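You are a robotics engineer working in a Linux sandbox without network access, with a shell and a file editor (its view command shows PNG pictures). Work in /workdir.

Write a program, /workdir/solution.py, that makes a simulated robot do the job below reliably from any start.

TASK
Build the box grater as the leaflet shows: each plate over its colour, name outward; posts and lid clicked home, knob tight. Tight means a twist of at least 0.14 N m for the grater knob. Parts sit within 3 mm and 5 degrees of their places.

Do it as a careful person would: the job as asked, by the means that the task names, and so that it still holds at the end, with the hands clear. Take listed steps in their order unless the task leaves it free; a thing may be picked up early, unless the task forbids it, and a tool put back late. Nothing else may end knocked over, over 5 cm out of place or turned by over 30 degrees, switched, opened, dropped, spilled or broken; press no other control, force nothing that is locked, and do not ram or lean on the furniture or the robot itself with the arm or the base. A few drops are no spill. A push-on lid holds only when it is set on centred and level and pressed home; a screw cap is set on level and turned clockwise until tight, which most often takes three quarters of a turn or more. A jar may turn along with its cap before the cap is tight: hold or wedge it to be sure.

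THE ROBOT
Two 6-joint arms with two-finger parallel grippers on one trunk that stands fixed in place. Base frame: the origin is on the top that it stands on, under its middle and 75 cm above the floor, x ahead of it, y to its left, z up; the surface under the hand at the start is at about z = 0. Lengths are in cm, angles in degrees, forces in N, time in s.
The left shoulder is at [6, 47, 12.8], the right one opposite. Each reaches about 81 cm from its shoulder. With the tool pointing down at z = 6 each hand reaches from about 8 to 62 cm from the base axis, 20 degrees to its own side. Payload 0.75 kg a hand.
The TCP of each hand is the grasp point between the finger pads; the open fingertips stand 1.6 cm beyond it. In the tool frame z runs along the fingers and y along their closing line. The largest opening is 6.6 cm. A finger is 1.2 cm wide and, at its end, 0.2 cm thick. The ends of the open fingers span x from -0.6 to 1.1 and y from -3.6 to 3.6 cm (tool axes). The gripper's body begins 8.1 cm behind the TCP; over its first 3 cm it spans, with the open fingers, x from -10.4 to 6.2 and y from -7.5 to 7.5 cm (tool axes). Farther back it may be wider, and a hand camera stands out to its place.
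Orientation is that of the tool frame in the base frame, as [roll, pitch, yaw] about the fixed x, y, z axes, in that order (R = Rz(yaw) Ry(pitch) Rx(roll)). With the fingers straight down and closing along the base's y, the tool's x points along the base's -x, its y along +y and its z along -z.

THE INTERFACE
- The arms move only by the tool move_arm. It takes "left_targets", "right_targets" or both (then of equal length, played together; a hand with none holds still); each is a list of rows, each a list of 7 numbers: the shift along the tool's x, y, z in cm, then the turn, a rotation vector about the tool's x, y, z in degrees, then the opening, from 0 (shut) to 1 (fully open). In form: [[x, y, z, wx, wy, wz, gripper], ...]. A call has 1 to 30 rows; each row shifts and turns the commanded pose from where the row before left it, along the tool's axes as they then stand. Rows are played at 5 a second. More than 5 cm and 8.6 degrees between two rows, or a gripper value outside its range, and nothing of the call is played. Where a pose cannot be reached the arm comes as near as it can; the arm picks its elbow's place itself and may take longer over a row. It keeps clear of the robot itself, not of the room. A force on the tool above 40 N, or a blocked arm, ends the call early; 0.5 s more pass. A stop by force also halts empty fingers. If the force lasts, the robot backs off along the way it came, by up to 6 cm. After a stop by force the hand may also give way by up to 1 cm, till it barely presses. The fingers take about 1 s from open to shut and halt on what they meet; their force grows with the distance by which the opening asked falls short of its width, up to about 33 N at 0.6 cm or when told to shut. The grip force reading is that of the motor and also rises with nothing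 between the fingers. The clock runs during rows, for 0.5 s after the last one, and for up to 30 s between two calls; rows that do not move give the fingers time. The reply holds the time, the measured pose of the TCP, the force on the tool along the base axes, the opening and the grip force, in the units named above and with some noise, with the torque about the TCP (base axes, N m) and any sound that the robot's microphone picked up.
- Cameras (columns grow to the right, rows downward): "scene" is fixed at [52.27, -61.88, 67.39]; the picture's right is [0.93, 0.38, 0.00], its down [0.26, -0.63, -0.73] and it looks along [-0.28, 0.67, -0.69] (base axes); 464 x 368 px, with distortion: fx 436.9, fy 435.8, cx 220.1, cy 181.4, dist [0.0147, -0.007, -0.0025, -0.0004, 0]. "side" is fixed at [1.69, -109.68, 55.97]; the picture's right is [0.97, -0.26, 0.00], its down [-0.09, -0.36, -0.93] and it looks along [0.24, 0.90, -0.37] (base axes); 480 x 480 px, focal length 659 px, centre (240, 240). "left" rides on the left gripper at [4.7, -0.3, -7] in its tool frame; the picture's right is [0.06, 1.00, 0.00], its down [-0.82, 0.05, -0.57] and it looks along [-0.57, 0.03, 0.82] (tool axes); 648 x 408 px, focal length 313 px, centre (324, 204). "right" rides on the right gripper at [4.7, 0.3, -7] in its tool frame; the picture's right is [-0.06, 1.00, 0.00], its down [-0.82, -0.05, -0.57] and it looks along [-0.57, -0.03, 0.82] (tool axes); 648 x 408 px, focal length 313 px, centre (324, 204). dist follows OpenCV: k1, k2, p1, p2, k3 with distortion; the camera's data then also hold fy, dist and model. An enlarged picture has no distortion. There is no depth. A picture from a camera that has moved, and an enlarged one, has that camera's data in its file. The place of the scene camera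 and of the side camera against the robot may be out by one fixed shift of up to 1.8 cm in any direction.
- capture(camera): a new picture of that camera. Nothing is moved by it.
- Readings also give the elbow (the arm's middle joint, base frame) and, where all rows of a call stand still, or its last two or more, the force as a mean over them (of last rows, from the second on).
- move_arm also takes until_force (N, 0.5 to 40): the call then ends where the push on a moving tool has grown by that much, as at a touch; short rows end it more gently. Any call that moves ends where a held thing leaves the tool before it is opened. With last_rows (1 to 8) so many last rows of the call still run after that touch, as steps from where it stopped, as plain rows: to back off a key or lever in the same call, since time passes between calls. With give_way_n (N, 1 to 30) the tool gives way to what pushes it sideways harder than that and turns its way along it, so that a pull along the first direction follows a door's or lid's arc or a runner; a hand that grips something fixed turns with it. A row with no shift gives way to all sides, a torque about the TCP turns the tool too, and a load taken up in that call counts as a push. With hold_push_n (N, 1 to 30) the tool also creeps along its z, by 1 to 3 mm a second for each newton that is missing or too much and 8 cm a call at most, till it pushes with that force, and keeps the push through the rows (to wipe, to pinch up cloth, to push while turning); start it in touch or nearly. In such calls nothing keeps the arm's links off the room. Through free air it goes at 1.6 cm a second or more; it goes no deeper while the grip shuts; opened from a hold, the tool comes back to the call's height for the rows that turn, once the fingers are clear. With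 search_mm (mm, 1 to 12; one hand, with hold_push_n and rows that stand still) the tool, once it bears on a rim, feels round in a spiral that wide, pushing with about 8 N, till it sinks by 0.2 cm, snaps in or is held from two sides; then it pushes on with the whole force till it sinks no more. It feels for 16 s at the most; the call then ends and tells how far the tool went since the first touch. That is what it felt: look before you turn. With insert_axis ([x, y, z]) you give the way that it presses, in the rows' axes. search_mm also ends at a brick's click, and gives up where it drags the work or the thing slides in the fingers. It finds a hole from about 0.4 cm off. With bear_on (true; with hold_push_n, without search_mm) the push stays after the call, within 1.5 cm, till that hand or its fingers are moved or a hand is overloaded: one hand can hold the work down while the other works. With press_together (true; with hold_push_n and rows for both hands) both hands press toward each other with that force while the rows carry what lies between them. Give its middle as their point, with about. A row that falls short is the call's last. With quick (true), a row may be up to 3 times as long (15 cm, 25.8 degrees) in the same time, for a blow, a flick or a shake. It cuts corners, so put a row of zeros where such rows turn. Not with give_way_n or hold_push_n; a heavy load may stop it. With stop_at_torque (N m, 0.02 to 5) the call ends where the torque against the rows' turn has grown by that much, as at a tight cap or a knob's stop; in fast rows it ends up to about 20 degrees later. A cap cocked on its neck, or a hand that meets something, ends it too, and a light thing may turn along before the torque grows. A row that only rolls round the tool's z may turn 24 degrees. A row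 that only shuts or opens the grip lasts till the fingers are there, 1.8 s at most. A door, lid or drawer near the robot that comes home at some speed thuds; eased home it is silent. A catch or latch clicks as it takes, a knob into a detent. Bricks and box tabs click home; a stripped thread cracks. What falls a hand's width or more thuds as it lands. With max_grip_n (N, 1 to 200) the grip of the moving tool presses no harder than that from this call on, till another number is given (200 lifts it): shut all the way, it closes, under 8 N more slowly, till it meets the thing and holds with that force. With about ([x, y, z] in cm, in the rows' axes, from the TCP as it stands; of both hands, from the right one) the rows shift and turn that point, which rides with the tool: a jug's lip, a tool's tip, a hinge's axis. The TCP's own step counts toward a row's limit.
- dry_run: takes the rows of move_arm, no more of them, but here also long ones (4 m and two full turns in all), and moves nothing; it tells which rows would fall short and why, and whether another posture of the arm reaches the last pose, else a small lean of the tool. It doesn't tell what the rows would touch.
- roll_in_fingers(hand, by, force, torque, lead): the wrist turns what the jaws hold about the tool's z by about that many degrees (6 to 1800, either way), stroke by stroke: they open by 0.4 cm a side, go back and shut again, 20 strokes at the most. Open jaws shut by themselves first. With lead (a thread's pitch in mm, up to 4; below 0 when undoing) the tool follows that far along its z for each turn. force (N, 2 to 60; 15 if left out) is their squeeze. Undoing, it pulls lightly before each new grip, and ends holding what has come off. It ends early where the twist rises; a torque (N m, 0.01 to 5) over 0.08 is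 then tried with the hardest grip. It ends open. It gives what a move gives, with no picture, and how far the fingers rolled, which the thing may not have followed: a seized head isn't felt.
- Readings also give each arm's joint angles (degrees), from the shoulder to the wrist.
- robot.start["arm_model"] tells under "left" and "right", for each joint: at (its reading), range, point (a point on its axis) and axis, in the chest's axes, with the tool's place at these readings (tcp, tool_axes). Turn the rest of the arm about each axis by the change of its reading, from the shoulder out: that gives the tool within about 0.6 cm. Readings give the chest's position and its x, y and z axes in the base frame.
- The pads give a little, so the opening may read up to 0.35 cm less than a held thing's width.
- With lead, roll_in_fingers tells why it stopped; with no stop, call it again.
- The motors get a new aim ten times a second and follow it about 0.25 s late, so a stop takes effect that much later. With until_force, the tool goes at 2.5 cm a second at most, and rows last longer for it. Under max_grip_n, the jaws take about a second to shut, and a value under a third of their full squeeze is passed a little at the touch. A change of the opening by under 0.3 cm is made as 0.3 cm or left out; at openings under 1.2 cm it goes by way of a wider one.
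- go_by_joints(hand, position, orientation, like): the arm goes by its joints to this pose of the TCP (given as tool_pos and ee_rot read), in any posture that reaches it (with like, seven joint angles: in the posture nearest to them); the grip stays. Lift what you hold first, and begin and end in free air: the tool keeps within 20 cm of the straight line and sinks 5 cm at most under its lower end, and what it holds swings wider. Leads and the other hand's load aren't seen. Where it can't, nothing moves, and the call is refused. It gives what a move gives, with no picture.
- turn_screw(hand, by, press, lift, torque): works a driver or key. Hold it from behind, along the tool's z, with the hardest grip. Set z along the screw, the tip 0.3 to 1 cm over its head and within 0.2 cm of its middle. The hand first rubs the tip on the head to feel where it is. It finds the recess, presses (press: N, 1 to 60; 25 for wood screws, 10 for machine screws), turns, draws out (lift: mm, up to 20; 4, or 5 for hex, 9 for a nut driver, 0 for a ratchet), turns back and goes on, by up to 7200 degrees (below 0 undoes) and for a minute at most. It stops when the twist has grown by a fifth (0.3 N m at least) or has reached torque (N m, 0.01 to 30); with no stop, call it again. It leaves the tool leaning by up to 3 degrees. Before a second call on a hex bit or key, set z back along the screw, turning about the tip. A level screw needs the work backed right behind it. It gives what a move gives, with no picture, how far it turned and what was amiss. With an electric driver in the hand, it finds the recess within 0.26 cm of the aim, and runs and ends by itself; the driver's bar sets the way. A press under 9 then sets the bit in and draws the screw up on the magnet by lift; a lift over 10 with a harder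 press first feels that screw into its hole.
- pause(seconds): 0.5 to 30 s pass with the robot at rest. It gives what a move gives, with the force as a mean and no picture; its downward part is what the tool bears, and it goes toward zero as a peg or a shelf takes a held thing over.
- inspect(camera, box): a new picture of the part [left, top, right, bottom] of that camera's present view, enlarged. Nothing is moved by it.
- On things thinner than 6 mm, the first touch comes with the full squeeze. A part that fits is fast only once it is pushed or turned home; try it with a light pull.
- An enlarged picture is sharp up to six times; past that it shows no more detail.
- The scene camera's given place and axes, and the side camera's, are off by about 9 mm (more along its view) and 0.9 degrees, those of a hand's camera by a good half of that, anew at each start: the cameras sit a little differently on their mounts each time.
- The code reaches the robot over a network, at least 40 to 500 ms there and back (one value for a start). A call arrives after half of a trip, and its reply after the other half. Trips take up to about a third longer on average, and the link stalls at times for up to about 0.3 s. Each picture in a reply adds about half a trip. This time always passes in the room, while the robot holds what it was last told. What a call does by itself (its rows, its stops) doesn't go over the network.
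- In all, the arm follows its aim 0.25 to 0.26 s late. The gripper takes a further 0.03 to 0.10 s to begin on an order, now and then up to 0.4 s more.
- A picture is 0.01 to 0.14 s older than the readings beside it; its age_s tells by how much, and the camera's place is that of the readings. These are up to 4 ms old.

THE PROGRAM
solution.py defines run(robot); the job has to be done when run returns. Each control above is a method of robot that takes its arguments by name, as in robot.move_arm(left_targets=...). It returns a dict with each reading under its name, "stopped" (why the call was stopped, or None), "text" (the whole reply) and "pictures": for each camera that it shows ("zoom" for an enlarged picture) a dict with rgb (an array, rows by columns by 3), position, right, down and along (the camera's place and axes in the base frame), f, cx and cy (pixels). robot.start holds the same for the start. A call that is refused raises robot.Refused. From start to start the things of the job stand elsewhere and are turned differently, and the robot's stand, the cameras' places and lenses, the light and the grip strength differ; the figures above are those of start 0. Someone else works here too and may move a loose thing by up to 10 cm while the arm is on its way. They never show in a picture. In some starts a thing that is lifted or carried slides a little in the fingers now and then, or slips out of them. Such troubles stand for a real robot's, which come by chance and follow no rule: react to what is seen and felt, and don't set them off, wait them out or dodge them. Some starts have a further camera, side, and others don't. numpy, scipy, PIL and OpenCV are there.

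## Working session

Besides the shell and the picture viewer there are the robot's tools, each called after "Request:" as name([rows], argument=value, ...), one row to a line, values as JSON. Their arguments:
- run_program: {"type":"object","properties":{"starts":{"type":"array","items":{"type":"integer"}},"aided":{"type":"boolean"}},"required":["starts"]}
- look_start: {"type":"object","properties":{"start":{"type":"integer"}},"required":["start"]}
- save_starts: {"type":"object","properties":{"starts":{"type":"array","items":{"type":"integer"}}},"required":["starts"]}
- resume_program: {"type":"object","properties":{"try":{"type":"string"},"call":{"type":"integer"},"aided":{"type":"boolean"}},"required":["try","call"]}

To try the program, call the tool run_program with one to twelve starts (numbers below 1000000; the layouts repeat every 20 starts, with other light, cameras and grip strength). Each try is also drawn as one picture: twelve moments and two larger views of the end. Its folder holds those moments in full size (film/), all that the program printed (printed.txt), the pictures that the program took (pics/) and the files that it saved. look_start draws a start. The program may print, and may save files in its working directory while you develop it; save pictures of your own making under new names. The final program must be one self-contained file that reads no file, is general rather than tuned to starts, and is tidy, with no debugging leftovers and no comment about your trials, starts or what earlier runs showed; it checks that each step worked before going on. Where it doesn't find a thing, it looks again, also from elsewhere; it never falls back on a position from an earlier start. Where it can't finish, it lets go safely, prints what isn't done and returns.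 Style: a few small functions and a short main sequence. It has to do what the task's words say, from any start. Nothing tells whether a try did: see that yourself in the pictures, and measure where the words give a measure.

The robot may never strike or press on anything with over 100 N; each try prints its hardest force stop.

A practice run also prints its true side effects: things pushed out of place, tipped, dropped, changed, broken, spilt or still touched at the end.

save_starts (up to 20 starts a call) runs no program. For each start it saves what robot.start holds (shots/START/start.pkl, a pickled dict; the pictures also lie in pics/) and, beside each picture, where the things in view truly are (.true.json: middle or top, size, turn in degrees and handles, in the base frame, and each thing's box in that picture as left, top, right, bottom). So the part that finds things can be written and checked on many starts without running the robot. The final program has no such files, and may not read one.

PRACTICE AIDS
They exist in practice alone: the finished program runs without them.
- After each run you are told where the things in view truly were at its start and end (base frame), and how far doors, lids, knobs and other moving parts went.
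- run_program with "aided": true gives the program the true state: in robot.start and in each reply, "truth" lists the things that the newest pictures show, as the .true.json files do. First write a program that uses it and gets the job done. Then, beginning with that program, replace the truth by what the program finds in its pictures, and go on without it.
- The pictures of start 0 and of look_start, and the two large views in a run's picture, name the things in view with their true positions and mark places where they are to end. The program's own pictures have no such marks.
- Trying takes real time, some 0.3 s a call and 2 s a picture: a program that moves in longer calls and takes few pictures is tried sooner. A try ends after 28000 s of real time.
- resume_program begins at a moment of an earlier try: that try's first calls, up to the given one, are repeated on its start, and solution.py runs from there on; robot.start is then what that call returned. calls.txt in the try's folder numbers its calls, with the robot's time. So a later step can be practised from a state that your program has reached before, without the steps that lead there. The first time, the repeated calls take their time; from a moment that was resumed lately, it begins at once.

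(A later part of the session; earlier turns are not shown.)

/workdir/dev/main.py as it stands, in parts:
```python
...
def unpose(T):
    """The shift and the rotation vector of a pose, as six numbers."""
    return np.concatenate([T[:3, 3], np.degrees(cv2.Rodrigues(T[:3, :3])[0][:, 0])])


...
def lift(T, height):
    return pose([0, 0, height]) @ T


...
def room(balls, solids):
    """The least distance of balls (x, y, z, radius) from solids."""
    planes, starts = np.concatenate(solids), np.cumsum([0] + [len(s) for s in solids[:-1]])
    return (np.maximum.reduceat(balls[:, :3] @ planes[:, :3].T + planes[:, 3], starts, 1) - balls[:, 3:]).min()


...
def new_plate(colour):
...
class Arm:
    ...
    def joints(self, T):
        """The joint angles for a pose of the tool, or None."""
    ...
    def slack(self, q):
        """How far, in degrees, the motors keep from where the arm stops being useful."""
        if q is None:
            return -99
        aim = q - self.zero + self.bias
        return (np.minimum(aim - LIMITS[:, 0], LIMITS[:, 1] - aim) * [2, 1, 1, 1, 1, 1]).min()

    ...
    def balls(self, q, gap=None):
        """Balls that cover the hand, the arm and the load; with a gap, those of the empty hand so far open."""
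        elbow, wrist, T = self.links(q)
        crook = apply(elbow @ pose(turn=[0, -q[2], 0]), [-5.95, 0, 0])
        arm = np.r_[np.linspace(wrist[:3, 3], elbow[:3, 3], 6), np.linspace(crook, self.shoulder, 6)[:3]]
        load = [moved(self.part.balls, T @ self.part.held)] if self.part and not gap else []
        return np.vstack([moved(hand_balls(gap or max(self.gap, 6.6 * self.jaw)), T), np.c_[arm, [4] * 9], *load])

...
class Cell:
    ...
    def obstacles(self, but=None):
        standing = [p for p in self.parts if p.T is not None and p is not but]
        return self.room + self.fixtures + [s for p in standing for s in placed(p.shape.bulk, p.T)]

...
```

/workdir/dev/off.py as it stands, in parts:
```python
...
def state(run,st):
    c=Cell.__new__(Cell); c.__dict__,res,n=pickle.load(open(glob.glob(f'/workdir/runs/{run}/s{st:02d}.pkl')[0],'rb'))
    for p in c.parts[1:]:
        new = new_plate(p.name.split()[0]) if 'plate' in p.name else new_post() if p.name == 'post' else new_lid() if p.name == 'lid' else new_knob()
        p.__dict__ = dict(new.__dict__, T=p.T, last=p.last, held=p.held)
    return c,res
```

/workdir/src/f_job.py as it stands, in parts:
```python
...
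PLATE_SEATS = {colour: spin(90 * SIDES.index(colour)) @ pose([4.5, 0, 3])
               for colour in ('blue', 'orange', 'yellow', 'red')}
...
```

Request:
run_program(starts=[141,143,145,147,148,149,150,151,173,177,179,182])

```text
start 141: the program ran to its end; ended at 879 s after 442 calls; force stops 0; side effects: none; picture: runs/064_start141/film.png
truly, at the start (base frame, cm): grater base middle [31.0, -12.0, 1.5], turned -90.0 degrees; coarse grating plate middle [38.5, -30.5, 7.3], turned -92.0 degrees; medium grating plate middle [26.5, -30.0, 7.3], turned -92.0 degrees; fine grating plate middle [44.5, -30.8, 7.3], turned -92.0 degrees; zest grating plate middle [32.5, -30.3, 7.3], turned -92.0 degrees; grooved post middle [43.0, 17.1, 8.8], turned -90.0 degrees; grooved post middle [43.0, 12.1, 8.8], turned -90.0 degrees; grooved post middle [43.0, 7.1, 8.8], turned -90.0 degrees; grooved post middle [43.0, 2.1, 8.8], turned -90.0 degrees; grater lid middle [31.3, 15.0, 3.0], turned -171.0 degrees; grater knob middle [43.7, 29.5, 1.9], turned -2.0 degrees; grater frame board middle [34.5, 9.6, 1.4], turned -90.0 degrees; grater plate board middle [35.6, -34.4, 1.4], turned -92.0 degrees; grater leaflet middle [61.6, -14.1, 13.3], turned -89.0 degrees
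truly, at the end (base frame, cm): grater base middle [30.7, -11.9, 1.5], turned -94.0 degrees; coarse grating plate middle [26.2, -11.5, 9.5], turned -94.0 degrees; medium grating plate middle [30.5, -16.4, 9.5], turned -4.0 degrees; fine grating plate middle [35.3, -12.2, 9.5], turned 86.0 degrees; zest grating plate middle [31.1, -7.4, 9.5], turned 177.0 degrees; grooved post middle [25.9, -16.1, 9.4], turned -94.0 degrees; grooved post middle [34.9, -16.7, 9.4], turned -94.0 degrees; grooved post middle [26.6, -7.1, 9.4], turned -94.0 degrees; grooved post middle [35.6, -7.8, 9.4], turned -94.0 degrees; grater lid middle [30.7, -11.9, 18.8], turned -95.0 degrees; grater knob middle [30.7, -11.9, 21.7], turned -27.0 degrees; grater plate board middle [35.6, -34.4, 1.4], turned -92.0 degrees; grater frame board middle [34.5, 9.6, 1.4], turned -90.0 degrees; grater leaflet middle [61.6, -14.1, 13.3], turned -89.0 degrees; checked towel middle [64.1, 35.4, 1.9], its own corners [[60.2, 45.6, 0.1], [54.9, 36.1, 0.1], [71.9, 30.1, 1.0], [72.2, 33.5, 0.1]], 22% lying open
[96 213s] TROUBLE install post Trouble('the post is not over its place')
[108 238s] TROUBLE install post Trouble('the post does not go in')
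The grater is built.
[442 879s] END real 1030 cpu 68

start 143: the program ran to its end; ended at 944 s after 427 calls; force stops 0; side effects: none; picture: runs/064_start143/film.png
truly, at the start (base frame, cm): grater base middle [31.0, -7.0, 1.5], turned -90.0 degrees; coarse grating plate middle [39.7, -25.8, 7.3], turned -90.0 degrees; medium grating plate middle [27.7, -25.8, 7.3], turned -90.0 degrees; fine grating plate middle [45.7, -25.8, 7.3], turned -90.0 degrees; zest grating plate middle [33.7, -25.8, 7.3], turned -90.0 degrees; grooved post middle [43.0, 22.1, 8.8], turned -90.0 degrees; grooved post middle [43.0, 17.1, 8.8], turned -90.0 degrees; grooved post middle [43.0, 12.1, 8.8], turned -90.0 degrees; grooved post middle [43.0, 7.1, 8.8], turned -90.0 degrees; grater lid middle [29.5, 10.6, 3.0], turned -90.0 degrees; grater knob middle [42.9, 33.5, 1.9], turned 43.0 degrees; grater frame board middle [34.5, 14.6, 1.4], turned -90.0 degrees; grater plate board middle [36.9, -29.8, 1.4], turned -90.0 degrees; grater leaflet middle [61.6, -9.2, 13.3], turned -89.0 degrees
truly, at the end (base frame, cm): grater base middle [31.0, -6.7, 1.5], turned -96.0 degrees; coarse grating plate middle [26.4, -6.3, 9.5], turned -96.0 degrees; medium grating plate middle [30.6, -11.2, 9.5], turned -5.0 degrees; fine grating plate middle [35.4, -7.2, 9.5], turned 85.0 degrees; zest grating plate middle [31.4, -2.2, 9.5], turned 174.0 degrees; grooved post middle [26.0, -10.8, 9.4], turned -96.0 degrees; grooved post middle [35.0, -11.7, 9.4], turned -96.0 degrees; grooved post middle [26.9, -1.8, 9.4], turned -95.0 degrees; grooved post middle [35.9, -2.7, 9.4], turned -95.0 degrees; grater lid middle [31.0, -6.7, 18.8], turned -5.0 degrees;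 grater knob middle [31.0, -6.7, 21.7], turned 37.0 degrees; grater plate board middle [36.9, -29.8, 1.4], turned -90.0 degrees; grater frame board middle [34.5, 14.6, 1.4], turned -90.0 degrees; grater leaflet middle [61.6, -9.2, 13.3], turned -89.0 degrees; checked towel middle [64.1, 40.4, 1.9], its own corners [[60.2, 50.6, 0.1], [54.8, 41.1, 0.1], [71.9, 35.1, 1.0], [72.2, 38.5, 0.1]], 22% lying open
[217 504s] TROUBLE install yellow plate Trouble('the yellow plate is not over its place')
[329 728s] TROUBLE install knob Trouble('the knob does not go in')
The grater is built.
[427 944s] END real 1056 cpu 66

start 145: the program ran to its end; ended at 940 s after 426 calls; force stops 0; side effects: none; picture: runs/064_start145/film.png
truly, at the start (base frame, cm): grater base middle [31.0, -7.0, 1.5], turned -90.0 degrees; coarse grating plate middle [37.2, -24.6, 7.3], turned -90.0 degrees; medium grating plate middle [25.2, -24.6, 7.3], turned -90.0 degrees; fine grating plate middle [43.2, -24.6, 7.3], turned -90.0 degrees; zest grating plate middle [31.2, -24.6, 7.3], turned -90.0 degrees; grooved post middle [41.8, 21.6, 8.8], turned -88.0 degrees; grooved post middle [41.9, 16.6, 8.8], turned -88.0 degrees; grooved post middle [42.1, 11.6, 8.8], turned -88.0 degrees; grooved post middle [42.2, 6.6, 8.8], turned -88.0 degrees; grater lid middle [28.3, 19.4, 3.0], turned 126.0 degrees; grater knob middle [43.6, 34.0, 1.9], turned 34.0 degrees; grater frame board middle [33.5, 13.9, 1.4], turned -88.0 degrees; grater plate board middle [34.5, -28.6, 1.4], turned -90.0 degrees; grater leaflet middle [61.5, -1.4, 13.3], turned -90.0 degrees
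truly, at the end (base frame, cm): grater base middle [30.6, -7.3, 1.5], turned -95.0 degrees; coarse grating plate middle [26.1, -6.9, 9.5], turned -95.0 degrees; medium grating plate middle [30.2, -11.8, 9.5], turned -5.0 degrees; fine grating plate middle [35.1, -7.6, 9.5], turned 85.0 degrees; zest grating plate middle [31.0, -2.8, 9.5], turned 175.0 degrees; grooved post middle [25.7, -11.3, 9.4], turned -95.0 degrees; grooved post middle [34.6, -12.2, 9.4], turned -96.0 degrees; grooved post middle [26.5, -2.4, 9.4], turned -95.0 degrees; grooved post middle [35.5, -3.2, 9.4], turned -95.0 degrees; grater lid middle [30.6, -7.3, 18.8], turned 175.0 degrees; grater knob middle [30.6, -7.3, 21.7], turned -91.0 degrees; grater plate board middle [34.5, -28.6, 1.4], turned -90.0 degrees; grater frame board middle [33.4, 13.9, 1.4], turned -88.0 degrees; checked towel middle [64.1, 40.4, 1.9], its own corners [[60.2, 50.6, 0.1], [54.8, 41.1, 0.1], [71.9, 35.1, 1.0], [72.2, 38.5, 0.1]], 22% lying open
The grater is built.
[426 940s] END real 1050 cpu 60

start 147: the program ran to its end; ended at 917 s after 428 calls; force stops 0; side effects: none; picture: runs/064_start147/film.png
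truly, at the start (base frame, cm): grater base middle [31.0, -7.0, 1.5], turned -90.0 degrees; coarse grating plate middle [37.4, -25.5, 7.3], turned -89.0 degrees; medium grating plate middle [25.4, -25.8, 7.3], turned -89.0 degrees; fine grating plate middle [43.4, -25.4, 7.3], turned -89.0 degrees; zest grating plate middle [31.4, -25.7, 7.3], turned -89.0 degrees; grooved post middle [43.0, 22.1, 8.8], turned -90.0 degrees; grooved post middle [43.0, 17.1, 8.8], turned -90.0 degrees; grooved post middle [43.0, 12.1, 8.8], turned -90.0 degrees; grooved post middle [43.0, 7.1, 8.8], turned -90.0 degrees; grater lid middle [29.5, 10.6, 3.0], turned -90.0 degrees; grater knob middle [26.5, 30.7, 1.9], turned -87.0 degrees; grater frame board middle [34.5, 14.6, 1.4], turned -90.0 degrees; grater plate board middle [34.7, -29.6, 1.4], turned -89.0 degrees; grater leaflet middle [62.2, -16.9, 13.3], turned -87.0 degrees
truly, at the end (base frame, cm): grater base middle [31.0, -7.1, 1.5], turned -93.0 degrees; coarse grating plate middle [26.5, -6.8, 9.5], turned -93.0 degrees; medium grating plate middle [30.8, -11.6, 9.5], turned -3.0 degrees; fine grating plate middle [35.5, -7.4, 9.5], turned 87.0 degrees; zest grating plate middle [31.2, -2.6, 9.5], turned 177.0 degrees; grooved post middle [26.3, -11.4, 9.4], turned -93.0 degrees; grooved post middle [35.3, -11.9, 9.4], turned -93.0 degrees; grooved post middle [26.8, -2.4, 9.4], turned -93.0 degrees; grooved post middle [35.8, -2.9, 9.4], turned -93.0 degrees; grater lid middle [31.0, -7.1, 18.8], turned -93.0 degrees; grater knob middle [31.0, -7.1, 21.7], turned 90.0 degrees; grater plate board middle [34.7, -29.6, 1.4], turned -89.0 degrees; grater frame board middle [34.5, 14.6, 1.4], turned -90.0 degrees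; grater leaflet middle [62.2, -16.9, 13.3], turned -87.0 degrees; checked towel middle [64.1, 40.4, 1.9], its own corners [[60.2, 50.6, 0.1], [54.8, 41.1, 0.1], [71.9, 35.1, 1.0], [72.2, 38.5, 0.1]], 22% lying open
[197 431s] TROUBLE install orange plate Trouble('the orange plate is not over its place')
[275 587s] TROUBLE install lid Trouble('the lid is not where it was')
The grater is built.
[428 916s] END real 1057 cpu 85

start 148: the program ran to its end; ended at 859 s after 396 calls; force stops 0; side effects: none; picture: runs/064_start148/film.png
truly, at the start (base frame, cm): grater base middle [31.0, -12.0, 1.5], turned -90.0 degrees; coarse grating plate middle [39.1, -31.0, 7.3], turned -90.0 degrees; medium grating plate middle [27.1, -30.9, 7.3], turned -90.0 degrees; fine grating plate middle [45.1, -31.0, 7.3], turned -90.0 degrees; zest grating plate middle [33.1, -31.0, 7.3], turned -90.0 degrees; grooved post middle [41.9, 16.2, 8.8], turned -91.0 degrees; grooved post middle [41.8, 11.2, 8.8], turned -91.0 degrees; grooved post middle [41.7, 6.2, 8.8], turned -91.0 degrees; grooved post middle [41.6, 1.2, 8.8], turned -91.0 degrees; grater lid middle [25.8, 22.0, 2.8], turned -119.0 degrees; grater knob middle [44.4, 28.1, 1.9], turned -26.0 degrees; grater frame board middle [33.3, 8.8, 1.4], turned -91.0 degrees; grater plate board middle [36.4, -35.0, 1.4], turned -90.0 degrees; grater leaflet middle [62.0, -12.9, 13.3], turned -89.0 degrees
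truly, at the end (base frame, cm): grater base middle [30.7, -12.0, 1.5], turned -96.0 degrees; coarse grating plate middle [26.2, -11.5, 9.5], turned -96.0 degrees; medium grating plate middle [30.2, -16.5, 9.5], turned -6.0 degrees; fine grating plate middle [35.2, -12.4, 9.5], turned 84.0 degrees; zest grating plate middle [31.1, -7.5, 9.5], turned 174.0 degrees; grooved post middle [25.7, -16.0, 9.4], turned -96.0 degrees; grooved post middle [34.6, -16.9, 9.4], turned -96.0 degrees; grooved post middle [26.7, -7.0, 9.4], turned -96.0 degrees; grooved post middle [35.6, -8.0, 9.4], turned -96.0 degrees; grater lid middle [30.7, -12.0, 18.8], turned -96.0 degrees; grater knob middle [30.7, -12.0, 21.7], turned -128.0 degrees; grater plate board middle [36.4, -35.0, 1.4], turned -90.0 degrees; grater frame board middle [33.3, 8.8, 1.4], turned -91.0 degrees; grater leaflet middle [62.0, -12.9, 13.3], turned -89.0 degrees; checked towel middle [64.1, 35.4, 1.9], its own corners [[60.2, 45.6, 0.1], [54.9, 36.1, 0.1], [71.9, 30.1, 1.0], [72.2, 33.5, 0.1]], 22% lying open
The grater is built.
[396 858s] END real 967 cpu 58

start 149: the program ran to its end; ended at 989 s after 422 calls; force stops 0; side effects: none; picture: runs/064_start149/film.png
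truly, at the start (base frame, cm): grater base middle [26.0, -12.0, 1.5], turned -90.0 degrees; coarse grating plate middle [32.2, -29.6, 7.3], turned -90.0 degrees; medium grating plate middle [20.2, -29.6, 7.3], turned -90.0 degrees; fine grating plate middle [38.2, -29.6, 7.3], turned -90.0 degrees; zest grating plate middle [26.2, -29.6, 7.3], turned -90.0 degrees; grooved post middle [36.6, 16.4, 8.8], turned -94.0 degrees; grooved post middle [36.3, 11.5, 8.8], turned -94.0 degrees; grooved post middle [36.0, 6.5, 8.8], turned -94.0 degrees; grooved post middle [35.6, 1.5, 8.8], turned -94.0 degrees; grater lid middle [16.4, 17.5, 2.8], turned -108.0 degrees; grater knob middle [27.8, 15.5, 2.7], turned -9.0 degrees; grater frame board middle [27.6, 9.5, 1.4], turned -94.0 degrees; grater plate board middle [29.5, -33.6, 1.4], turned -90.0 degrees; grater leaflet middle [56.6, -22.3, 13.3], turned -93.0 degrees; checked towel middle [59.1, 35.4, 1.9], its own corners [[55.2, 45.6, 0.1], [49.9, 36.1, 0.1], [66.9, 30.1, 1.0], [67.2, 33.5, 0.1]], 22% lying open
truly, at the end (base frame, cm): grater base middle [25.8, -11.9, 1.5], turned -91.0 degrees; coarse grating plate middle [21.4, -11.9, 9.5], turned -91.0 degrees; medium grating plate middle [25.8, -16.4, 9.5], turned -1.0 degrees; fine grating plate middle [30.3, -12.0, 9.5], turned 89.0 degrees; grooved post middle [21.3, -16.4, 9.4], turned -90.0 degrees; grooved post middle [30.3, -16.5, 9.4], turned -91.0 degrees; grooved post middle [21.4, -7.4, 9.4], turned -90.0 degrees; grooved post middle [30.4, -7.5, 9.4], turned -91.0 degrees; grater lid middle [25.8, -11.9, 18.8], turned 0.0 degrees; grater knob middle [25.8, -11.9, 21.7], turned 37.0 degrees; grater plate board middle [29.5, -33.6, 1.4], turned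 -90.0 degrees; grater leaflet middle [56.6, -22.3, 13.3], turned -93.0 degrees; grater frame board middle [27.7, 9.5, 1.4], turned -94.0 degrees; checked towel middle [59.1, 35.4, 1.9], its own corners [[55.2, 45.6, 0.1], [49.9, 36.1, 0.1], [66.9, 30.1, 1.0], [67.2, 33.5, 0.1]], 22% lying open
[119 304s] TROUBLE install post Trouble('the post does not go in')
The grater is built.
[422 989s] END real 1091 cpu 60

start 150: the program ran to its end; ended at 907 s after 380 calls; force stops 0; side effects: none; picture: runs/064_start150/film.png
truly, at the start (base frame, cm): grater base middle [26.0, -12.0, 1.5], turned -90.0 degrees; coarse grating plate middle [32.5, -30.5, 7.3], turned -87.0 degrees; medium grating plate middle [20.5, -31.1, 7.3], turned -87.0 degrees; fine grating plate middle [38.5, -30.2, 7.3], turned -87.0 degrees; zest grating plate middle [26.5, -30.8, 7.3], turned -87.0 degrees; grooved post middle [36.6, 17.5, 8.8], turned -86.0 degrees; grooved post middle [36.9, 12.5, 8.8], turned -86.0 degrees; grooved post middle [37.2, 7.5, 8.8], turned -86.0 degrees; grooved post middle [37.5, 2.5, 8.8], turned -86.0 degrees; grater lid middle [16.8, 21.2, 2.7], turned -33.0 degrees; grater knob middle [28.6, 16.9, 2.7], turned 44.0 degrees; grater plate board middle [30.0, -34.6, 1.4], turned -87.0 degrees; grater frame board middle [28.6, 9.5, 1.4], turned -86.0 degrees; grater leaflet middle [56.2, -10.6, 13.3], turned -92.0 degrees
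truly, at the end (base frame, cm): grater base middle [25.8, -12.2, 1.5], turned -92.0 degrees; coarse grating plate middle [21.3, -12.0, 9.5], turned -92.0 degrees; medium grating plate middle [25.6, -16.7, 9.5], turned -2.0 degrees; fine grating plate middle [30.3, -12.4, 9.5], turned 88.0 degrees; zest grating plate middle [26.0, -7.7, 9.5], turned 178.0 degrees; grooved post middle [21.1, -16.5, 9.4], turned -92.0 degrees; grooved post middle [30.1, -16.9, 9.4], turned -93.0 degrees; grooved post middle [21.5, -7.5, 9.4], turned -92.0 degrees; grooved post middle [30.5, -7.9, 9.4], turned -93.0 degrees; grater lid middle [25.8, -12.2, 18.8], turned 87.0 degrees; grater knob middle [25.8, -12.2, 21.7], turned 101.0 degrees; grater plate board middle [30.0, -34.6, 1.4], turned -87.0 degrees; grater leaflet middle [56.2, -10.6, 13.3], turned -92.0 degrees; grater frame board middle [28.6, 9.5, 1.4], turned -86.0 degrees; checked towel middle [59.1, 35.4, 1.9], its own corners [[55.2, 45.6, 0.1], [49.8, 36.1, 0.1], [66.9, 30.1, 1.0], [67.2, 33.5, 0.1]], 22% lying open
The grater is built.
[380 907s] END real 1046 cpu 60

start 151: the program ran to its end; ended at 842 s after 392 calls; force stops 0; side effects: none; picture: runs/064_start151/film.png
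truly, at the start (base frame, cm): grater base middle [31.0, -12.0, 1.5], turned -90.0 degrees; coarse grating plate middle [38.7, -30.4, 7.3], turned -93.0 degrees; medium grating plate middle [26.7, -29.8, 7.3], turned -93.0 degrees; fine grating plate middle [44.7, -30.7, 7.3], turned -93.0 degrees; zest grating plate middle [32.7, -30.1, 7.3], turned -93.0 degrees; grooved post middle [44.5, 16.5, 8.8], turned -89.0 degrees; grooved post middle [44.6, 11.5, 8.8], turned -89.0 degrees; grooved post middle [44.7, 6.5, 8.8], turned -89.0 degrees; grooved post middle [44.8, 1.5, 8.8], turned -89.0 degrees; grater lid middle [23.8, 12.8, 3.0], turned 66.0 degrees; grater knob middle [37.5, 15.7, 2.7], turned 137.0 degrees; grater frame board middle [36.1, 8.8, 1.4], turned -89.0 degrees; grater plate board middle [35.8, -34.2, 1.4], turned -93.0 degrees; grater leaflet middle [61.8, -14.1, 13.3], turned -93.0 degrees
truly, at the end (base frame, cm): grater base middle [31.0, -11.8, 1.5], turned -94.0 degrees; coarse grating plate middle [26.5, -11.5, 9.5], turned -94.0 degrees; medium grating plate middle [30.8, -16.3, 9.5], turned -4.0 degrees; fine grating plate middle [35.5, -12.1, 9.5], turned 87.0 degrees; zest grating plate middle [31.4, -7.3, 9.5], turned 176.0 degrees; grooved post middle [26.2, -15.9, 9.4], turned -94.0 degrees; grooved post middle [35.2, -16.6, 9.4], turned -94.0 degrees; grooved post middle [26.9, -7.0, 9.4], turned -94.0 degrees; grater lid middle [31.0, -11.8, 18.8], turned 86.0 degrees; grater knob middle [31.0, -11.8, 21.7], turned -167.0 degrees; grater plate board middle [35.8, -34.2, 1.4], turned -93.0 degrees; grater frame board middle [36.1, 8.8, 1.4], turned -89.0 degrees; grater leaflet middle [61.8, -14.1, 13.3], turned -93.0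 degrees; checked towel middle [64.1, 35.4, 1.9], its own corners [[60.2, 45.6, 0.1], [54.8, 36.1, 0.1], [71.9, 30.1, 1.0], [72.2, 33.5, 0.1]], 22% lying open
The grater is built.
[392 842s] END real 964 cpu 59

start 173: the program ran to its end; ended at 1346 s after 567 calls; force stops 0; side effects: none; picture: runs/064_start173/film.png
truly, at the start (base frame, cm): grater base middle [26.2, -0.8, 1.5], turned -91.0 degrees; coarse grating plate middle [33.6, -20.8, 7.3], turned -91.0 degrees; medium grating plate middle [21.6, -20.6, 7.3], turned -91.0 degrees; fine grating plate middle [39.6, -20.9, 7.3], turned -91.0 degrees; zest grating plate middle [27.6, -20.7, 7.3], turned -91.0 degrees; grooved post middle [38.0, 27.1, 8.8], turned -90.0 degrees; grooved post middle [38.0, 22.1, 8.8], turned -90.0 degrees; grooved post middle [38.0, 17.1, 8.8], turned -90.0 degrees; grooved post middle [38.0, 12.1, 8.8], turned -90.0 degrees; grater lid middle [24.5, 15.6, 3.0], turned -90.0 degrees; grater knob middle [30.6, 38.8, 1.9], turned 17.0 degrees; grater frame board middle [29.5, 19.6, 1.4], turned -90.0 degrees; grater leaflet middle [55.8, 3.0, 13.3], turned -90.0 degrees; grater plate board middle [30.8, -24.7, 1.4], turned -91.0 degrees; checked towel middle [59.1, 45.4, 1.9], its own corners [[55.2, 55.6, 0.1], [49.9, 46.1, 0.1], [66.9, 40.1, 1.0], [67.2, 43.5, 0.1]], 22% lying open
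truly, at the end (base frame, cm): grater base middle [27.0, -3.1, 1.5], turned -69.0 degrees; coarse grating plate middle [33.6, -20.8, 7.3], turned -91.0 degrees; medium grating plate middle [28.6, -7.3, 9.5], turned 21.0 degrees; fine grating plate middle [31.2, -1.6, 9.5], turned 111.0 degrees; zest grating plate middle [24.1, -43.4, 0.8], turned 146.0 degrees; grooved post middle [24.4, -8.9, 9.4], turned -69.0 degrees; grooved post middle [32.8, -5.7, 9.4], turned -69.0 degrees; grooved post middle [21.2, -0.5, 9.4], turned -68.0 degrees; grooved post middle [29.6, 2.7, 9.4], turned -158.0 degrees; grater lid middle [24.5, 15.6, 3.0], turned -90.0 degrees; grater knob middle [30.6, 38.8, 1.9], turned 17.0 degrees; grater plate board middle [30.8, -24.7, 1.4], turned -91.0 degrees; grater frame board middle [29.5, 19.6, 1.4], turned -90.0 degrees; checked towel middle [59.1, 45.4, 1.9], its own corners [[55.2, 55.6, 0.1], [49.9, 46.1, 0.1], [66.9, 40.1, 1.0], [67.2, 43.5, 0.1]], 22% lying open; grater leaflet middle [55.8, 3.0, 13.3], turned -90.0 degrees
[271 608s] TROUBLE install yellow plate Trouble('no hand can put the yellow plate in')
[314 712s] TROUBLE install yellow plate Trouble('no hand can put the yellow plate in')
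[359 814s] TROUBLE install yellow plate Trouble('no hand can put the yellow plate in')
[401 912s] TROUBLE install yellow plate Trouble('no hand can put the yellow plate in')
[425 962s] TROUBLE install yellow plate Trouble('the fingers missed the yellow plate')
[427 965s] TROUBLE in recover Trouble('stopped in row 1 (left hand): the held thing left the tool; the commanded pose is now the measured one')
[428 967s] TROUBLE in recover Trouble('the yellow plate has slipped out')
[450 1049s] TROUBLE install yellow plate Trouble('the yellow plate has been pushed into the open')
[516 1219s] TROUBLE install yellow plate Trouble('no hand can put the yellow plate in')
[560 1324s] TROUBLE install yellow plate Trouble('no hand can put the yellow plate in')
Stopped: no hand can put the yellow plate in. Not done: lid, knob, yellow plate, red plate
[567 1346s] END real 1336 cpu 137

start 177: the program ran to its end; ended at 1080 s after 431 calls; force stops 0; side effects: none; picture: runs/064_start177/film.png
truly, at the start (base frame, cm): grater base middle [26.0, -2.0, 1.5], turned -90.0 degrees; coarse grating plate middle [34.3, -21.0, 7.3], turned -92.0 degrees; medium grating plate middle [22.3, -20.6, 7.3], turned -92.0 degrees; fine grating plate middle [40.3, -21.3, 7.3], turned -92.0 degrees; zest grating plate middle [28.3, -20.8, 7.3], turned -92.0 degrees; grooved post middle [38.0, 27.1, 8.8], turned -90.0 degrees; grooved post middle [38.0, 22.1, 8.8], turned -90.0 degrees; grooved post middle [38.0, 17.1, 8.8], turned -90.0 degrees; grooved post middle [38.0, 12.1, 8.8], turned -90.0 degrees; grater lid middle [25.7, 19.0, 3.0], turned -14.0 degrees; grater knob middle [19.3, 36.0, 1.9], turned 111.0 degrees; grater plate board middle [31.4, -24.9, 1.4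], turned -92.0 degrees; grater frame board middle [29.5, 19.6, 1.4], turned -90.0 degrees; grater leaflet middle [56.9, -1.7, 13.3], turned -90.0 degrees
truly, at the end (base frame, cm): grater base middle [26.3, -3.5, 1.5], turned -79.0 degrees; coarse grating plate middle [21.9, -4.4, 9.5], turned -78.0 degrees; medium grating plate middle [27.2, -7.9, 9.5], turned 12.0 degrees; fine grating plate middle [30.7, -2.6, 9.5], turned 102.0 degrees; zest grating plate middle [25.4, 1.0, 9.5], turned -169.0 degrees; grooved post middle [22.8, -8.8, 9.4], turned -78.0 degrees; grooved post middle [31.6, -7.0, 9.4], turned -78.0 degrees; grooved post middle [21.0, 0.0, 9.4], turned -77.0 degrees; grooved post middle [29.9, 1.8, 9.4], turned -169.0 degrees; grater lid middle [26.3, -3.5, 18.8], turned 12.0 degrees; grater knob middle [26.3, -3.5, 21.7], turned -73.0 degrees; grater plate board middle [31.4, -24.9, 1.4], turned -92.0 degrees; grater frame board middle [29.5, 19.6, 1.4], turned -90.0 degrees; checked towel middle [59.1, 45.4, 1.9], its own corners [[55.2, 55.6, 0.1], [49.8, 46.1, 0.1], [66.9, 40.1, 1.0], [67.2, 43.5, 0.1]], 22% lying open; grater leaflet middle [56.9, -1.7, 13.3], turned -90.0 degrees
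[156 416s] TROUBLE install post Trouble('the post is not over its place')
The grater is built.
[431 1080s] END real 1152 cpu 67

start 179: the program ran to its end; ended at 525 s after 229 calls; force stops 0; side effects: none; picture: runs/064_start179/film.png
truly, at the start (base frame, cm): grater base middle [31.0, -2.0, 1.5], turned -90.0 degrees; coarse grating plate middle [38.7, -20.4, 7.3], turned -92.0 degrees; medium grating plate middle [26.7, -19.9, 7.3], turned -92.0 degrees; fine grating plate middle [44.7, -20.7, 7.3], turned -92.0 degrees; zest grating plate middle [32.7, -20.1, 7.3], turned -92.0 degrees; grooved post middle [43.0, 27.1, 8.8], turned -90.0 degrees; grooved post middle [43.0, 22.1, 8.8], turned -90.0 degrees; grooved post middle [43.0, 17.1, 8.8], turned -90.0 degrees; grooved post middle [43.0, 12.1, 8.8], turned -90.0 degrees; grater lid middle [29.6, 20.7, 3.0], turned 113.0 degrees; grater knob middle [41.9, 39.2, 1.9], turned 23.0 degrees; grater frame board middle [34.5, 19.6, 1.4], turned -90.0 degrees; grater plate board middle [35.8, -24.3, 1.4], turned -92.0 degrees; grater leaflet middle [61.7, 5.0, 13.3], turned -92.0 degrees
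truly, at the end (base frame, cm): grater base middle [25.7, -4.1, 1.5], turned -72.0 degrees; coarse grating plate middle [38.7, -20.4, 7.3], turned -92.0 degrees; medium grating plate middle [26.7, -20.0, 7.3], turned -92.0 degrees; fine grating plate middle [44.7, -20.7, 7.3], turned -92.0 degrees; zest grating plate middle [32.7, -20.2, 7.3], turned -92.0 degrees; grooved post middle [22.8, -9.8, 9.4], turned -72.0 degrees; grooved post middle [18.4, 8.9, 8.0], turned -75.0 degrees; grooved post middle [43.0, 17.1, 8.8], turned -90.0 degrees; grooved post middle [43.0, 12.1, 8.8], turned -90.0 degrees; grater lid middle [29.6, 20.7, 3.0], turned 113.0 degrees; grater knob middle [41.9, 39.2, 1.9], turned 23.0 degrees; grater frame board middle [34.5, 19.6, 1.4], turned -90.0 degrees; grater plate board middle [35.8, -24.3, 1.4], turned -92.0 degrees; grater leaflet middle [61.7, 5.0, 13.3], turned -92.0 degrees
[55 133s] TROUBLE place_base  Trouble('the base is not where it was')
[134 308s] TROUBLE install post Trouble('the post does not go in')
[142 326s] TROUBLE install post Trouble('the post is not over its place')
[152 351s] TROUBLE install post Trouble('the post does not go in')
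[160 370s] TROUBLE install post Trouble('the post is not over its place')
[174 400s] TROUBLE install post Trouble('the post does not go in')
[182 418s] TROUBLE install post Trouble('the post is not over its place')
[193 444s] TROUBLE install post Trouble('the post does not go in')
[205 472s] TROUBLE install post Trouble('the post does not go in')
[213 489s] TROUBLE install post Trouble('the post is not over its place')
[223 513s] TROUBLE install post Trouble('the post does not go in')
Stopped: the post does not go in. Not done: post, post, post, lid, knob, blue plate, yellow plate, red plate, orange plate
[229 525s] END real 641 cpu 75

start 182: the program ran to its end; ended at 923 s after 434 calls; force stops 0; side effects: none; picture: runs/064_start182/film.png
truly, at the start (base frame, cm): grater base middle [26.0, -7.0, 1.5], turned -90.0 degrees; coarse grating plate middle [32.6, -26.5, 7.3], turned -87.0 degrees; medium grating plate middle [20.6, -27.2, 7.3], turned -87.0 degrees; fine grating plate middle [38.5, -26.2, 7.3], turned -87.0 degrees; zest grating plate middle [26.6, -26.8, 7.3], turned -87.0 degrees; grooved post middle [38.0, 22.1, 8.8], turned -90.0 degrees; grooved post middle [38.0, 17.1, 8.8], turned -90.0 degrees; grooved post middle [38.0, 12.1, 8.8], turned -90.0 degrees; grooved post middle [38.0, 7.1, 8.8], turned -90.0 degrees; grater lid middle [24.5, 10.6, 3.0], turned -90.0 degrees; grater knob middle [11.6, 32.8, 1.9], turned -150.0 degrees; grater plate board middle [30.1, -30.6, 1.4], turned -87.0 degrees; grater frame board middle [29.5, 14.6, 1.4], turned -90.0 degrees; grater leaflet middle [56.5, -4.1, 13.3], turned -89.0 degrees; checked towel middle [59.1, 40.4, 1.9], its own corners [[55.2, 50.6, 0.1], [49.8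, 41.1, 0.1], [66.9, 35.1, 1.0], [67.2, 38.5, 0.1]], 22% lying open
truly, at the end (base frame, cm): grater base middle [26.7, -7.9, 1.5], turned -97.0 degrees; coarse grating plate middle [22.2, -7.5, 9.5], turned -96.0 degrees; medium grating plate middle [26.1, -12.4, 9.5], turned -6.0 degrees; fine grating plate middle [31.2, -8.4, 9.5], turned 84.0 degrees; zest grating plate middle [27.3, -3.4, 9.5], turned 173.0 degrees; grooved post middle [21.7, -11.9, 9.4], turned -97.0 degrees; grooved post middle [30.6, -12.9, 9.4], turned -97.0 degrees; grooved post middle [22.7, -2.9, 9.4], turned -96.0 degrees; grooved post middle [31.7, -4.0, 9.4], turned -96.0 degrees; grater lid middle [26.7, -7.9, 18.8], turned -7.0 degrees; grater knob middle [26.7, -7.9, 21.7], turned -97.0 degrees; grater plate board middle [30.1, -30.6, 1.4], turned -87.0 degrees; grater frame board middle [29.5, 14.6, 1.4], turned -90.0 degrees; checked towel middle [59.1, 40.4, 1.9], its own corners [[55.2, 50.6, 0.1], [49.8, 41.1, 0.1], [66.9, 35.1, 1.0], [67.2, 38.5, 0.1]], 22% lying open; grater leaflet middle [56.5, -4.1, 13.3], turned -89.0 degrees
[287 602s] TROUBLE install lid Trouble('the lid is not where it was')
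The grater is built.
[434 923s] END real 1096 cpu 86
```

```bash
cd /workdir; awk '/STEP 3/,0' runs/064_start179/log.txt | awk '/fit (align|measure)/{c++; if(c>1) next} !/fit (align|measure)/{c=0} {print}' | cut -c1-150 | head -75
```

```text
[52 126s] STEP 3 place_base 
[52 126s]  take base right z [ 0.  0. -1.] x [ 0. -1.  0.]
[55 133s]   fit confirm base [24] [-0.8   0.39  0.35  0.68 -0.25 -1.  ] 0.37 35 at [30.73 -1.7   0.35]
[55 133s] TROUBLE place_base  Trouble('the base is not where it was')
[57 137s]   find base 25 [31.53 -2.08  1.5 ] [24.36 -1.91  0.05  0.34  0.14 -0.37] 1.8
[59 143s]   find base 26 [24.36 -1.92  1.55] [24.43 -1.79  0.    0.08 -0.03 -0.72] 1.7
[59 143s]   fit confirm base [26] [ 0. -0.  0.  0. -0. -0.] 0.99 93 at [24.43 -1.79  0.01]
[59 143s]  take base right z [ 0.  0. -1.] x [0.01 1.   0.  ]
[63 157s]   fit confirm base [27] [-0.14 -0.1   0.1  -0.06  0.16 -0.17] 1.0 40 at [24.29 -1.89  0.1 ]
[66 162s]   gap 3.56 grip 30.4
[80 188s]   find base 28 [25.86 -4.41  1.5 ] [25.93 -4.23  0.01  0.01  0.08 19.18] 1.7
[80 188s]   fit confirm base [28] [-0.   -0.    0.   -0.01  0.    0.01] 1.0 93 at [25.93 -4.23  0.01]
[80 188s] STEP 4 install post
[81 193s]  take post left z [ 0.   -0.42 -0.91] x [-0.    0.91 -0.42]
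[84 199s]   fit confirm post [29] [-0.13  0.07  0.11 -0.27  0.09 -2.91] 1.0 66 at [43.52 26.96  0.91]
[88 205s]   gap 1.73 grip 31.1
[92 214s]   fit measure post [30] [ 0.05 -0.01 -0.14  0.74 -0.06 -0.02] 1.0 30 at [23.11 -9.95  5.91]
[92 214s]   held [-0.05  0.04  0.18 -0.04  0.74  0.05]
[95 222s]   fit watch base [31] [ 0.07  0.09 -0.02 -0.03 -0.09 -0.15] 0.98 61 at [25.97 -4.12 -0.02]
[97 229s]   fit watch base [32] [-0.01  0.03 -0.01 -0.03 -0.02  0.07] 0.99 71 at [25.91 -4.21 -0.01]
[97 229s]   fit align post [31, 32] [ 0.16 -0.01  0.3  -0.72 -0.21  0.19] 0.94 162 at [23.44 -9.84  4.17]
[97 229s]   held [-0.05  0.13 -0.31 -0.27 -0.72 -0.08]
[106 248s]   guide -3.0 [ 0.05  0.24 -0.14]
[107 250s]   guide -10.0 [ 0.13 -0.05  0.31]
[108 251s]    ! ['heard: snap']
[108 251s]   guide -16.0 [0.15 0.03 0.2 ]
[112 257s]   fit confirm post [33] [-0.1   0.02 -0.2   0.48 -0.06  0.37] 1.0 54 at [23.24 -9.83  1.3 ]
[112 257s] STEP 5 install post
[112 257s]  take post left z [ 0.   -0.64 -0.77] x [-0.    0.77 -0.64]
[115 264s]   fit confirm post [34] [-0.14 -0.    0.11 -0.32  0.15 -3.33] 0.98 49 at [43.51 21.89  0.91]
[118 269s]   gap 1.69 grip 31.1
[121 278s]   fit measure post [35] [-0.05 -0.04  0.    0.71 -0.51  0.06] 1.0 24 at [31.58 -7.02  5.91]
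[121 278s]   held [-0.11 -0.12  0.1  -0.43  0.71  0.28]
[124 284s]   fit watch grater [36] [ 0.1   0.08 -0.08  0.01 -0.28  0.1 ] 0.94 105 at [26.04 -4.01 -0.08]
[126 290s]   fit watch grater [37] [0.04 0.11 0.01 0.03 0.1  0.25] 0.93 71 at [25.97 -4.01  0.01]
[126 290s]   fit align post [36, 37] [ 0.23  0.15  0.04 -0.9  -0.39 -0.61] 0.9 155 at [31.84 -6.63  4.06]
[126 290s]   held [ 0.21  0.04 -0.31 -4.05 -1.7  -3.98]
[134 308s]   guide -3.0 [ 0.17 -0.32  1.11]
[134 308s] TROUBLE install post Trouble('the post does not go in')
[136 310s]   fit measure post [38] [-0.08 -0.22  0.    0.52  0.29  0.  ] 1.0 30 at [31.9  -7.46  4.74]
[136 310s]   held [-0.23 -0.01  0.19  0.26  0.49 -0.22]
[139 316s]   fit watch grater [39] [ 0.02 -0.05 -0.04  0.03 -0.33 -0.17] 0.93 100 at [26.08 -4.05 -0.04]
[141 321s]   fit watch grater [40] [-0.03 -0.05  0.   -0.03  0.13 -0.04] 0.93 72 at [26.03 -4.06  0.  ]
[141 321s]   fit align post [39, 40] [-0.04  0.49  0.11  2.23  0.37  1.76] 0.87 159 at [31.5  -6.19  3.92]
[141 321s]   held [ 0.1  -0.08 -0.21 -3.75  2.35 -4.94]
[142 326s] TROUBLE install post Trouble('the post is not over its place')
[144 328s]   fit measure post [41] [ 0.07 -0.41  0.01  0.04 -0.22 -1.14] 1.0 42 at [31.61 -6.38  5.91]
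[144 328s]   held [-0.3   0.12  0.26  0.61  0.09  0.99]
[147 334s]   fit watch grater [42] [ 0.03 -0.   -0.02 -0.02 -0.29 -0.04] 0.91 100 at [26.11 -4.04 -0.02]
[149 339s]   fit watch grater [43] [-0.06  0.01 -0.01 -0.03  0.14  0.14] 0.92 71 at [26.02 -4.06 -0.01]
[149 339s]   fit align post [42, 43] [-0.    0.42 -0.15 -0.51  0.03 -0.81] 0.79 160 at [31.63 -6.62  4.14]
[149 339s]   held [ 0.36 -0.21 -0.17 -3.82  0.09 -4.29]
[152 351s]   guide -3.0 [-0.13 -0.47  1.13]
[152 351s] TROUBLE install post Trouble('the post does not go in')
[154 352s]   fit measure post [44] [ 0.18 -0.17  0.02  0.81 -0.18 -0.6 ] 0.87 39 at [31.8  -7.27  4.8 ]
[154 352s]   held [-0.54  0.17  0.13  3.25  1.14  3.21]
[157 359s]   fit watch grater [45] [-0.02  0.03 -0.08  0.06 -0.12  0.01] 0.95 87 at [26.08 -4.03 -0.08]
[159 365s]   fit watch grater [46] [-0.04  0.04  0.02  0.01  0.1   0.13] 0.92 71 at [26.06 -4.02  0.02]
[159 365s]   fit align post [45, 46] [ 0.14  1.06 -0.12  3.7  -1.18 -1.13] 0.86 161 at [31.9  -5.73  3.83]
[159 365s]   held [ 0.42 -0.12 -0.27  0.66  4.25  1.04]
[160 370s] TROUBLE install post Trouble('the post is not over its place')
[162 371s]   fit measure post [47] [ 0.02 -0.43  0.01  0.07 -0.05 -0.83] 1.0 45 at [32.12 -6.18  5.74]
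[162 371s]   held [-0.3   0.09  0.31  0.59  0.08  0.59]
[165 378s]   fit watch grater [48] [ 0.01 -0.01 -0.09 -0.   -0.1   0.09] 0.97 90 at [26.09 -4.04 -0.09]
[167 383s]   fit watch grater [49] [-0.05 -0.03 -0.01  0.    0.17  0.09] 0.96 72 at [26.04 -4.07 -0.01]
[167 383s]   fit align post [48, 49] [-0.03  0.35  0.03 -0.74 -0.01  0.11] 0.9 158 at [31.54 -6.41  3.99]
[167 383s]   held [ 0.29 -0.11 -0.35 -0.17 -0.73  0.03]
[174 400s]   guide -3.0 [ 0.07 -0.46  1.2 ]
[174 400s] TROUBLE install post Trouble('the post does not go in')
[176 402s]   fit measure post [50] [ 0.04 -0.23  0.02  1.63 -0.07 -0.72] 1.0 45 at [31.9  -7.48  4.9 ]
[176 402s]   held [-0.32  0.11  0.33  0.66  1.62  0.32]
[179 408s]   fit watch grater [51] [ 0.04 -0.03 -0.09  0.04 -0.12 -0.19] 0.94 90 at [26.14 -4.05 -0.09]
[181 413s]   fit watch grater [52] [-0.02 -0.06 -0.02 -0.06  0.16 -0.07] 0.92 71 at [26.09 -4.1  -0.02]
[181 413s]   fit align post [51, 52] [ 0.03  0.66 -0.05  2.17 -0.01  0.  ] 0.86 161 at [31.49 -6.3   3.92]
[181 413s]   held [ 0.27 -0.2  -0.25 -5.5   2.25 -5.11]
```

```bash
cd /workdir && grep "^\[.*cal " runs/064_start173/log.txt | cut -c1-260; awk '/STEP 3/,/STEP 4/' runs/064_start173/log.txt | cut -c1-150; grep "watch" runs/064_start173/log.txt | cut -c1-130 | tail -8; awk '/STEP 10/,0' runs/064_start173/log.txt | grep "take\|TROUBLE" | cut -c1-130 | head -12
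```

```text
[31 73s] cal [26.56 -0.84 -1.17  0.91 -0.02 -0.02 -1.58 -2.04  1.19  0.46 -0.41 -0.32  0.35  0.06 -0.03 -0.08  0.01  0.1   0.22 -0.96 -1.5   0.21  0.15  0.81  0.01  0.15  0.05] [0.7  1.04 0.98 0.25 0.55 0.52 0.43 0.39 0.76 0.69 0.45]
[52 130s] STEP 3 place_base 
[52 130s]  take base right z [ 0.  0. -1.] x [0.02 1.   0.  ]
[55 140s]   fit confirm base [24] [ 0.02 -0.01  0.01  0.2   0.1  -0.2 ] 1.0 36 at [26.58 -0.85  0.01]
[58 145s]   gap 3.56 grip 32.9
[65 162s]   find base 25 [27.39 -3.37  1.5 ] [27.34 -3.24  0.01  0.08  0.01 20.04] 1.4
[65 162s]   fit confirm base [25] [-0.01 -0.    0.01 -0.02  0.02 -0.  ] 0.99 93 at [27.33 -3.25  0.01]
[65 162s] STEP 4 install post
[128 302s]   fit watch grater [38] [ 0.    0.01 -0.03 -0.08 -0.07  0.32] 0.96 80 at [27.4  -3.25 -0.03]
[130 305s]   fit watch grater [39] [-0.02  0.02 -0.02 -0.05  0.07  0.07] 0.91 102 at [27.38 -3.25 -0.02]
[152 351s]   fit watch grater [43] [-0.01  0.02  0.01 -0.05 -0.04 -0.08] 0.96 161 at [27.38 -3.23  0.01]
[154 357s]   fit watch grater [44] [-0.    0.02 -0.01 -0.08 -0.04 -0.27] 0.99 129 at [27.39 -3.23 -0.01]
[179 418s]   fit watch grater [48] [-0.15  0.08  0.11  0.05  0.12  0.45] 0.99 167 at [27.21 -3.21  0.11]
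[181 424s]   fit watch grater [49] [-0.11 -0.03 -0.02 -0.11  0.09  0.44] 0.99 116 at [27.29 -3.3  -0.02]
[205 476s]   fit watch grater [53] [-0.07 -0.02  0.01  0.08  0.13 -0.07] 0.98 92 at [27.15 -3.26  0.01]
[207 481s]   fit watch grater [54] [ 0.09 -0.06 -0.03  0.05 -0.29  0.73] 0.93 83 at [27.31 -3.23 -0.03]
[223 510s]  take yellow plate right z [ 0.07  0.19 -0.98] x [ 0.   -0.98 -0.19]
[232 528s]  take yellow plate left z [-0.47 -0.81 -0.34] x [ 0.16  0.29 -0.94]
[243 549s]  take yellow plate right z [-0.47  0.83  0.31] x [-0.84 -0.31 -0.44]
[261 585s]  take yellow plate left z [ 0.1  -0.97  0.23] x [0.92 0.18 0.36]
[271 608s] TROUBLE install yellow plate Trouble('no hand can put the yellow plate in')
[275 620s]  take yellow plate right z [-0.47  0.82  0.32] x [-0.84 -0.3  -0.46]
[291 655s]  take yellow plate left z [ 0.1  -0.97  0.23] x [0.92 0.18 0.35]
[304 689s]  take yellow plate right z [-0.47  0.83  0.31] x [0.84 0.31 0.44]
[314 712s] TROUBLE install yellow plate Trouble('no hand can put the yellow plate in')
[318 724s]  take yellow plate left z [-0.45 -0.8   0.4 ] x [-0.19 -0.35 -0.92]
[333 758s]  take yellow plate right z [-0.43  0.66 -0.61] x [ 0.79 -0.05 -0.61]
[349 794s]  take yellow plate left z [ 0.2  -0.98 -0.03] x [ 0.34  0.1  -0.94]
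```

```bash
cd /workdir/dev && cat > t34.py <<'EOF'
from off import *
for run in ('064_start173','063_start153','064_start177','063_start159','063_start157'):
    cell,res=state(run,10); B=cell.grater.T; print(run,unpose(B)[[0,1,5]],cell.right.zero,cell.right.bias)
    p=new_plate('yellow'); seat=PLATE_SEATS['yellow']
    for arm in cell.arms:
        for g,name in zip(p.grasps,[(a,t) for t in (10,15,20,25,30,0) for a in (270,90)]):
            s=[arm.slack(arm.joints(lift(B@seat@g.T,h))) for h in (0,15.4,15.9,16.4,17.4)]
            if s[1]>0: print('  ',arm.side,name,np.round(s,1),'room',round(room(arm.balls(arm.joints(B@seat@g.T),2.7),cell.obstacles()),2), np.round(arm.joints(lift(B@seat@g.T,15.4))))
EOF
python3 t34.py; python3 off.py 2 064_start179:36 37 48 49
```

```text
064_start173 [27.15 -3.26 20.95] [-0.08  0.01  0.1   0.22 -0.96 -1.5 ] [-0.01 -0.03  0.22 -0.02 -0.2   0.17]
   right (90, 20) [  4.1   4.1   4.1  -0.2 -99. ] room 0.6 [ 74.  32.  31. -16. 105.  47.]
   right (90, 25) [1. 1. 1. 1. 1.] room 0.32 [ 75.  26.  41. -20.  97.  49.]
063_start153 [27.7  -3.78 20.64] [-0.43 -0.01  0.17  0.25 -0.97 -0.89] [ 0.    0.32 -0.8   0.04  0.27 -0.11]
   right (90, 20) [  5.    5.    5.    2.7 -99. ] room 0.6 [ 73.  30.  33. -16. 104.  47.]
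   right (90, 25) [1.9 1.9 1.9 1.9 1.9] room 0.32 [ 75.  25.  43. -20.  96.  49.]
064_start177 [27.31 -3.42 22.06] [ 0.88 -0.36  0.23 -0.89 -3.44  2.06] [-0.04  0.02 -0.05  0.11  0.04 -0.03]
   right (90, 20) [  6.6   6.6   6.6   3.1 -99. ] room 0.6 [ 74.  30.  33. -16. 103.  46.]
   right (90, 25) [3.5 3.5 3.5 3.5 3.5] room 0.32 [ 75.  25.  43. -20.  96.  48.]
   right (90, 30) [0.3 0.3 0.3 0.3 0.3] room 0.05 [ 77.  22.  50. -24.  90.  51.]
063_start159 [28.61 -4.6   6.52] [ 1.13  0.18  0.04 -3.07 -1.19  1.91] [-0.1   0.41 -0.65  0.2   0.35 -0.18]
   right (90, 25) [  7.7   7.5   3.6  -1.6 -99. ] room 0.32 [ 73.  33.  30. -24. 105.  58.]
   right (90, 30) [4.3 4.3 4.3 4.3 4.2] room 0.05 [ 75.  29.  39. -28.  99.  61.]
063_start157 [27.58 -3.29 22.07] [ 0.76 -0.23  0.18 -0.83 -3.43  1.39] [-0.02 -0.16  0.34  0.1  -0.2  -0.03]
   right (90, 20) [  6.9   6.9   5.7   0.9 -99. ] room 0.6 [ 73.  31.  31. -16. 104.  46.]
   right (90, 25) [3.8 3.8 3.8 3.8 3.8] room 0.32 [ 75.  26.  42. -20.  96.  48.]
   right (90, 30) [0.6 0.6 0.6 0.6 0.6] room 0.05 [ 76.  22.  49. -24.  90.  51.]
```

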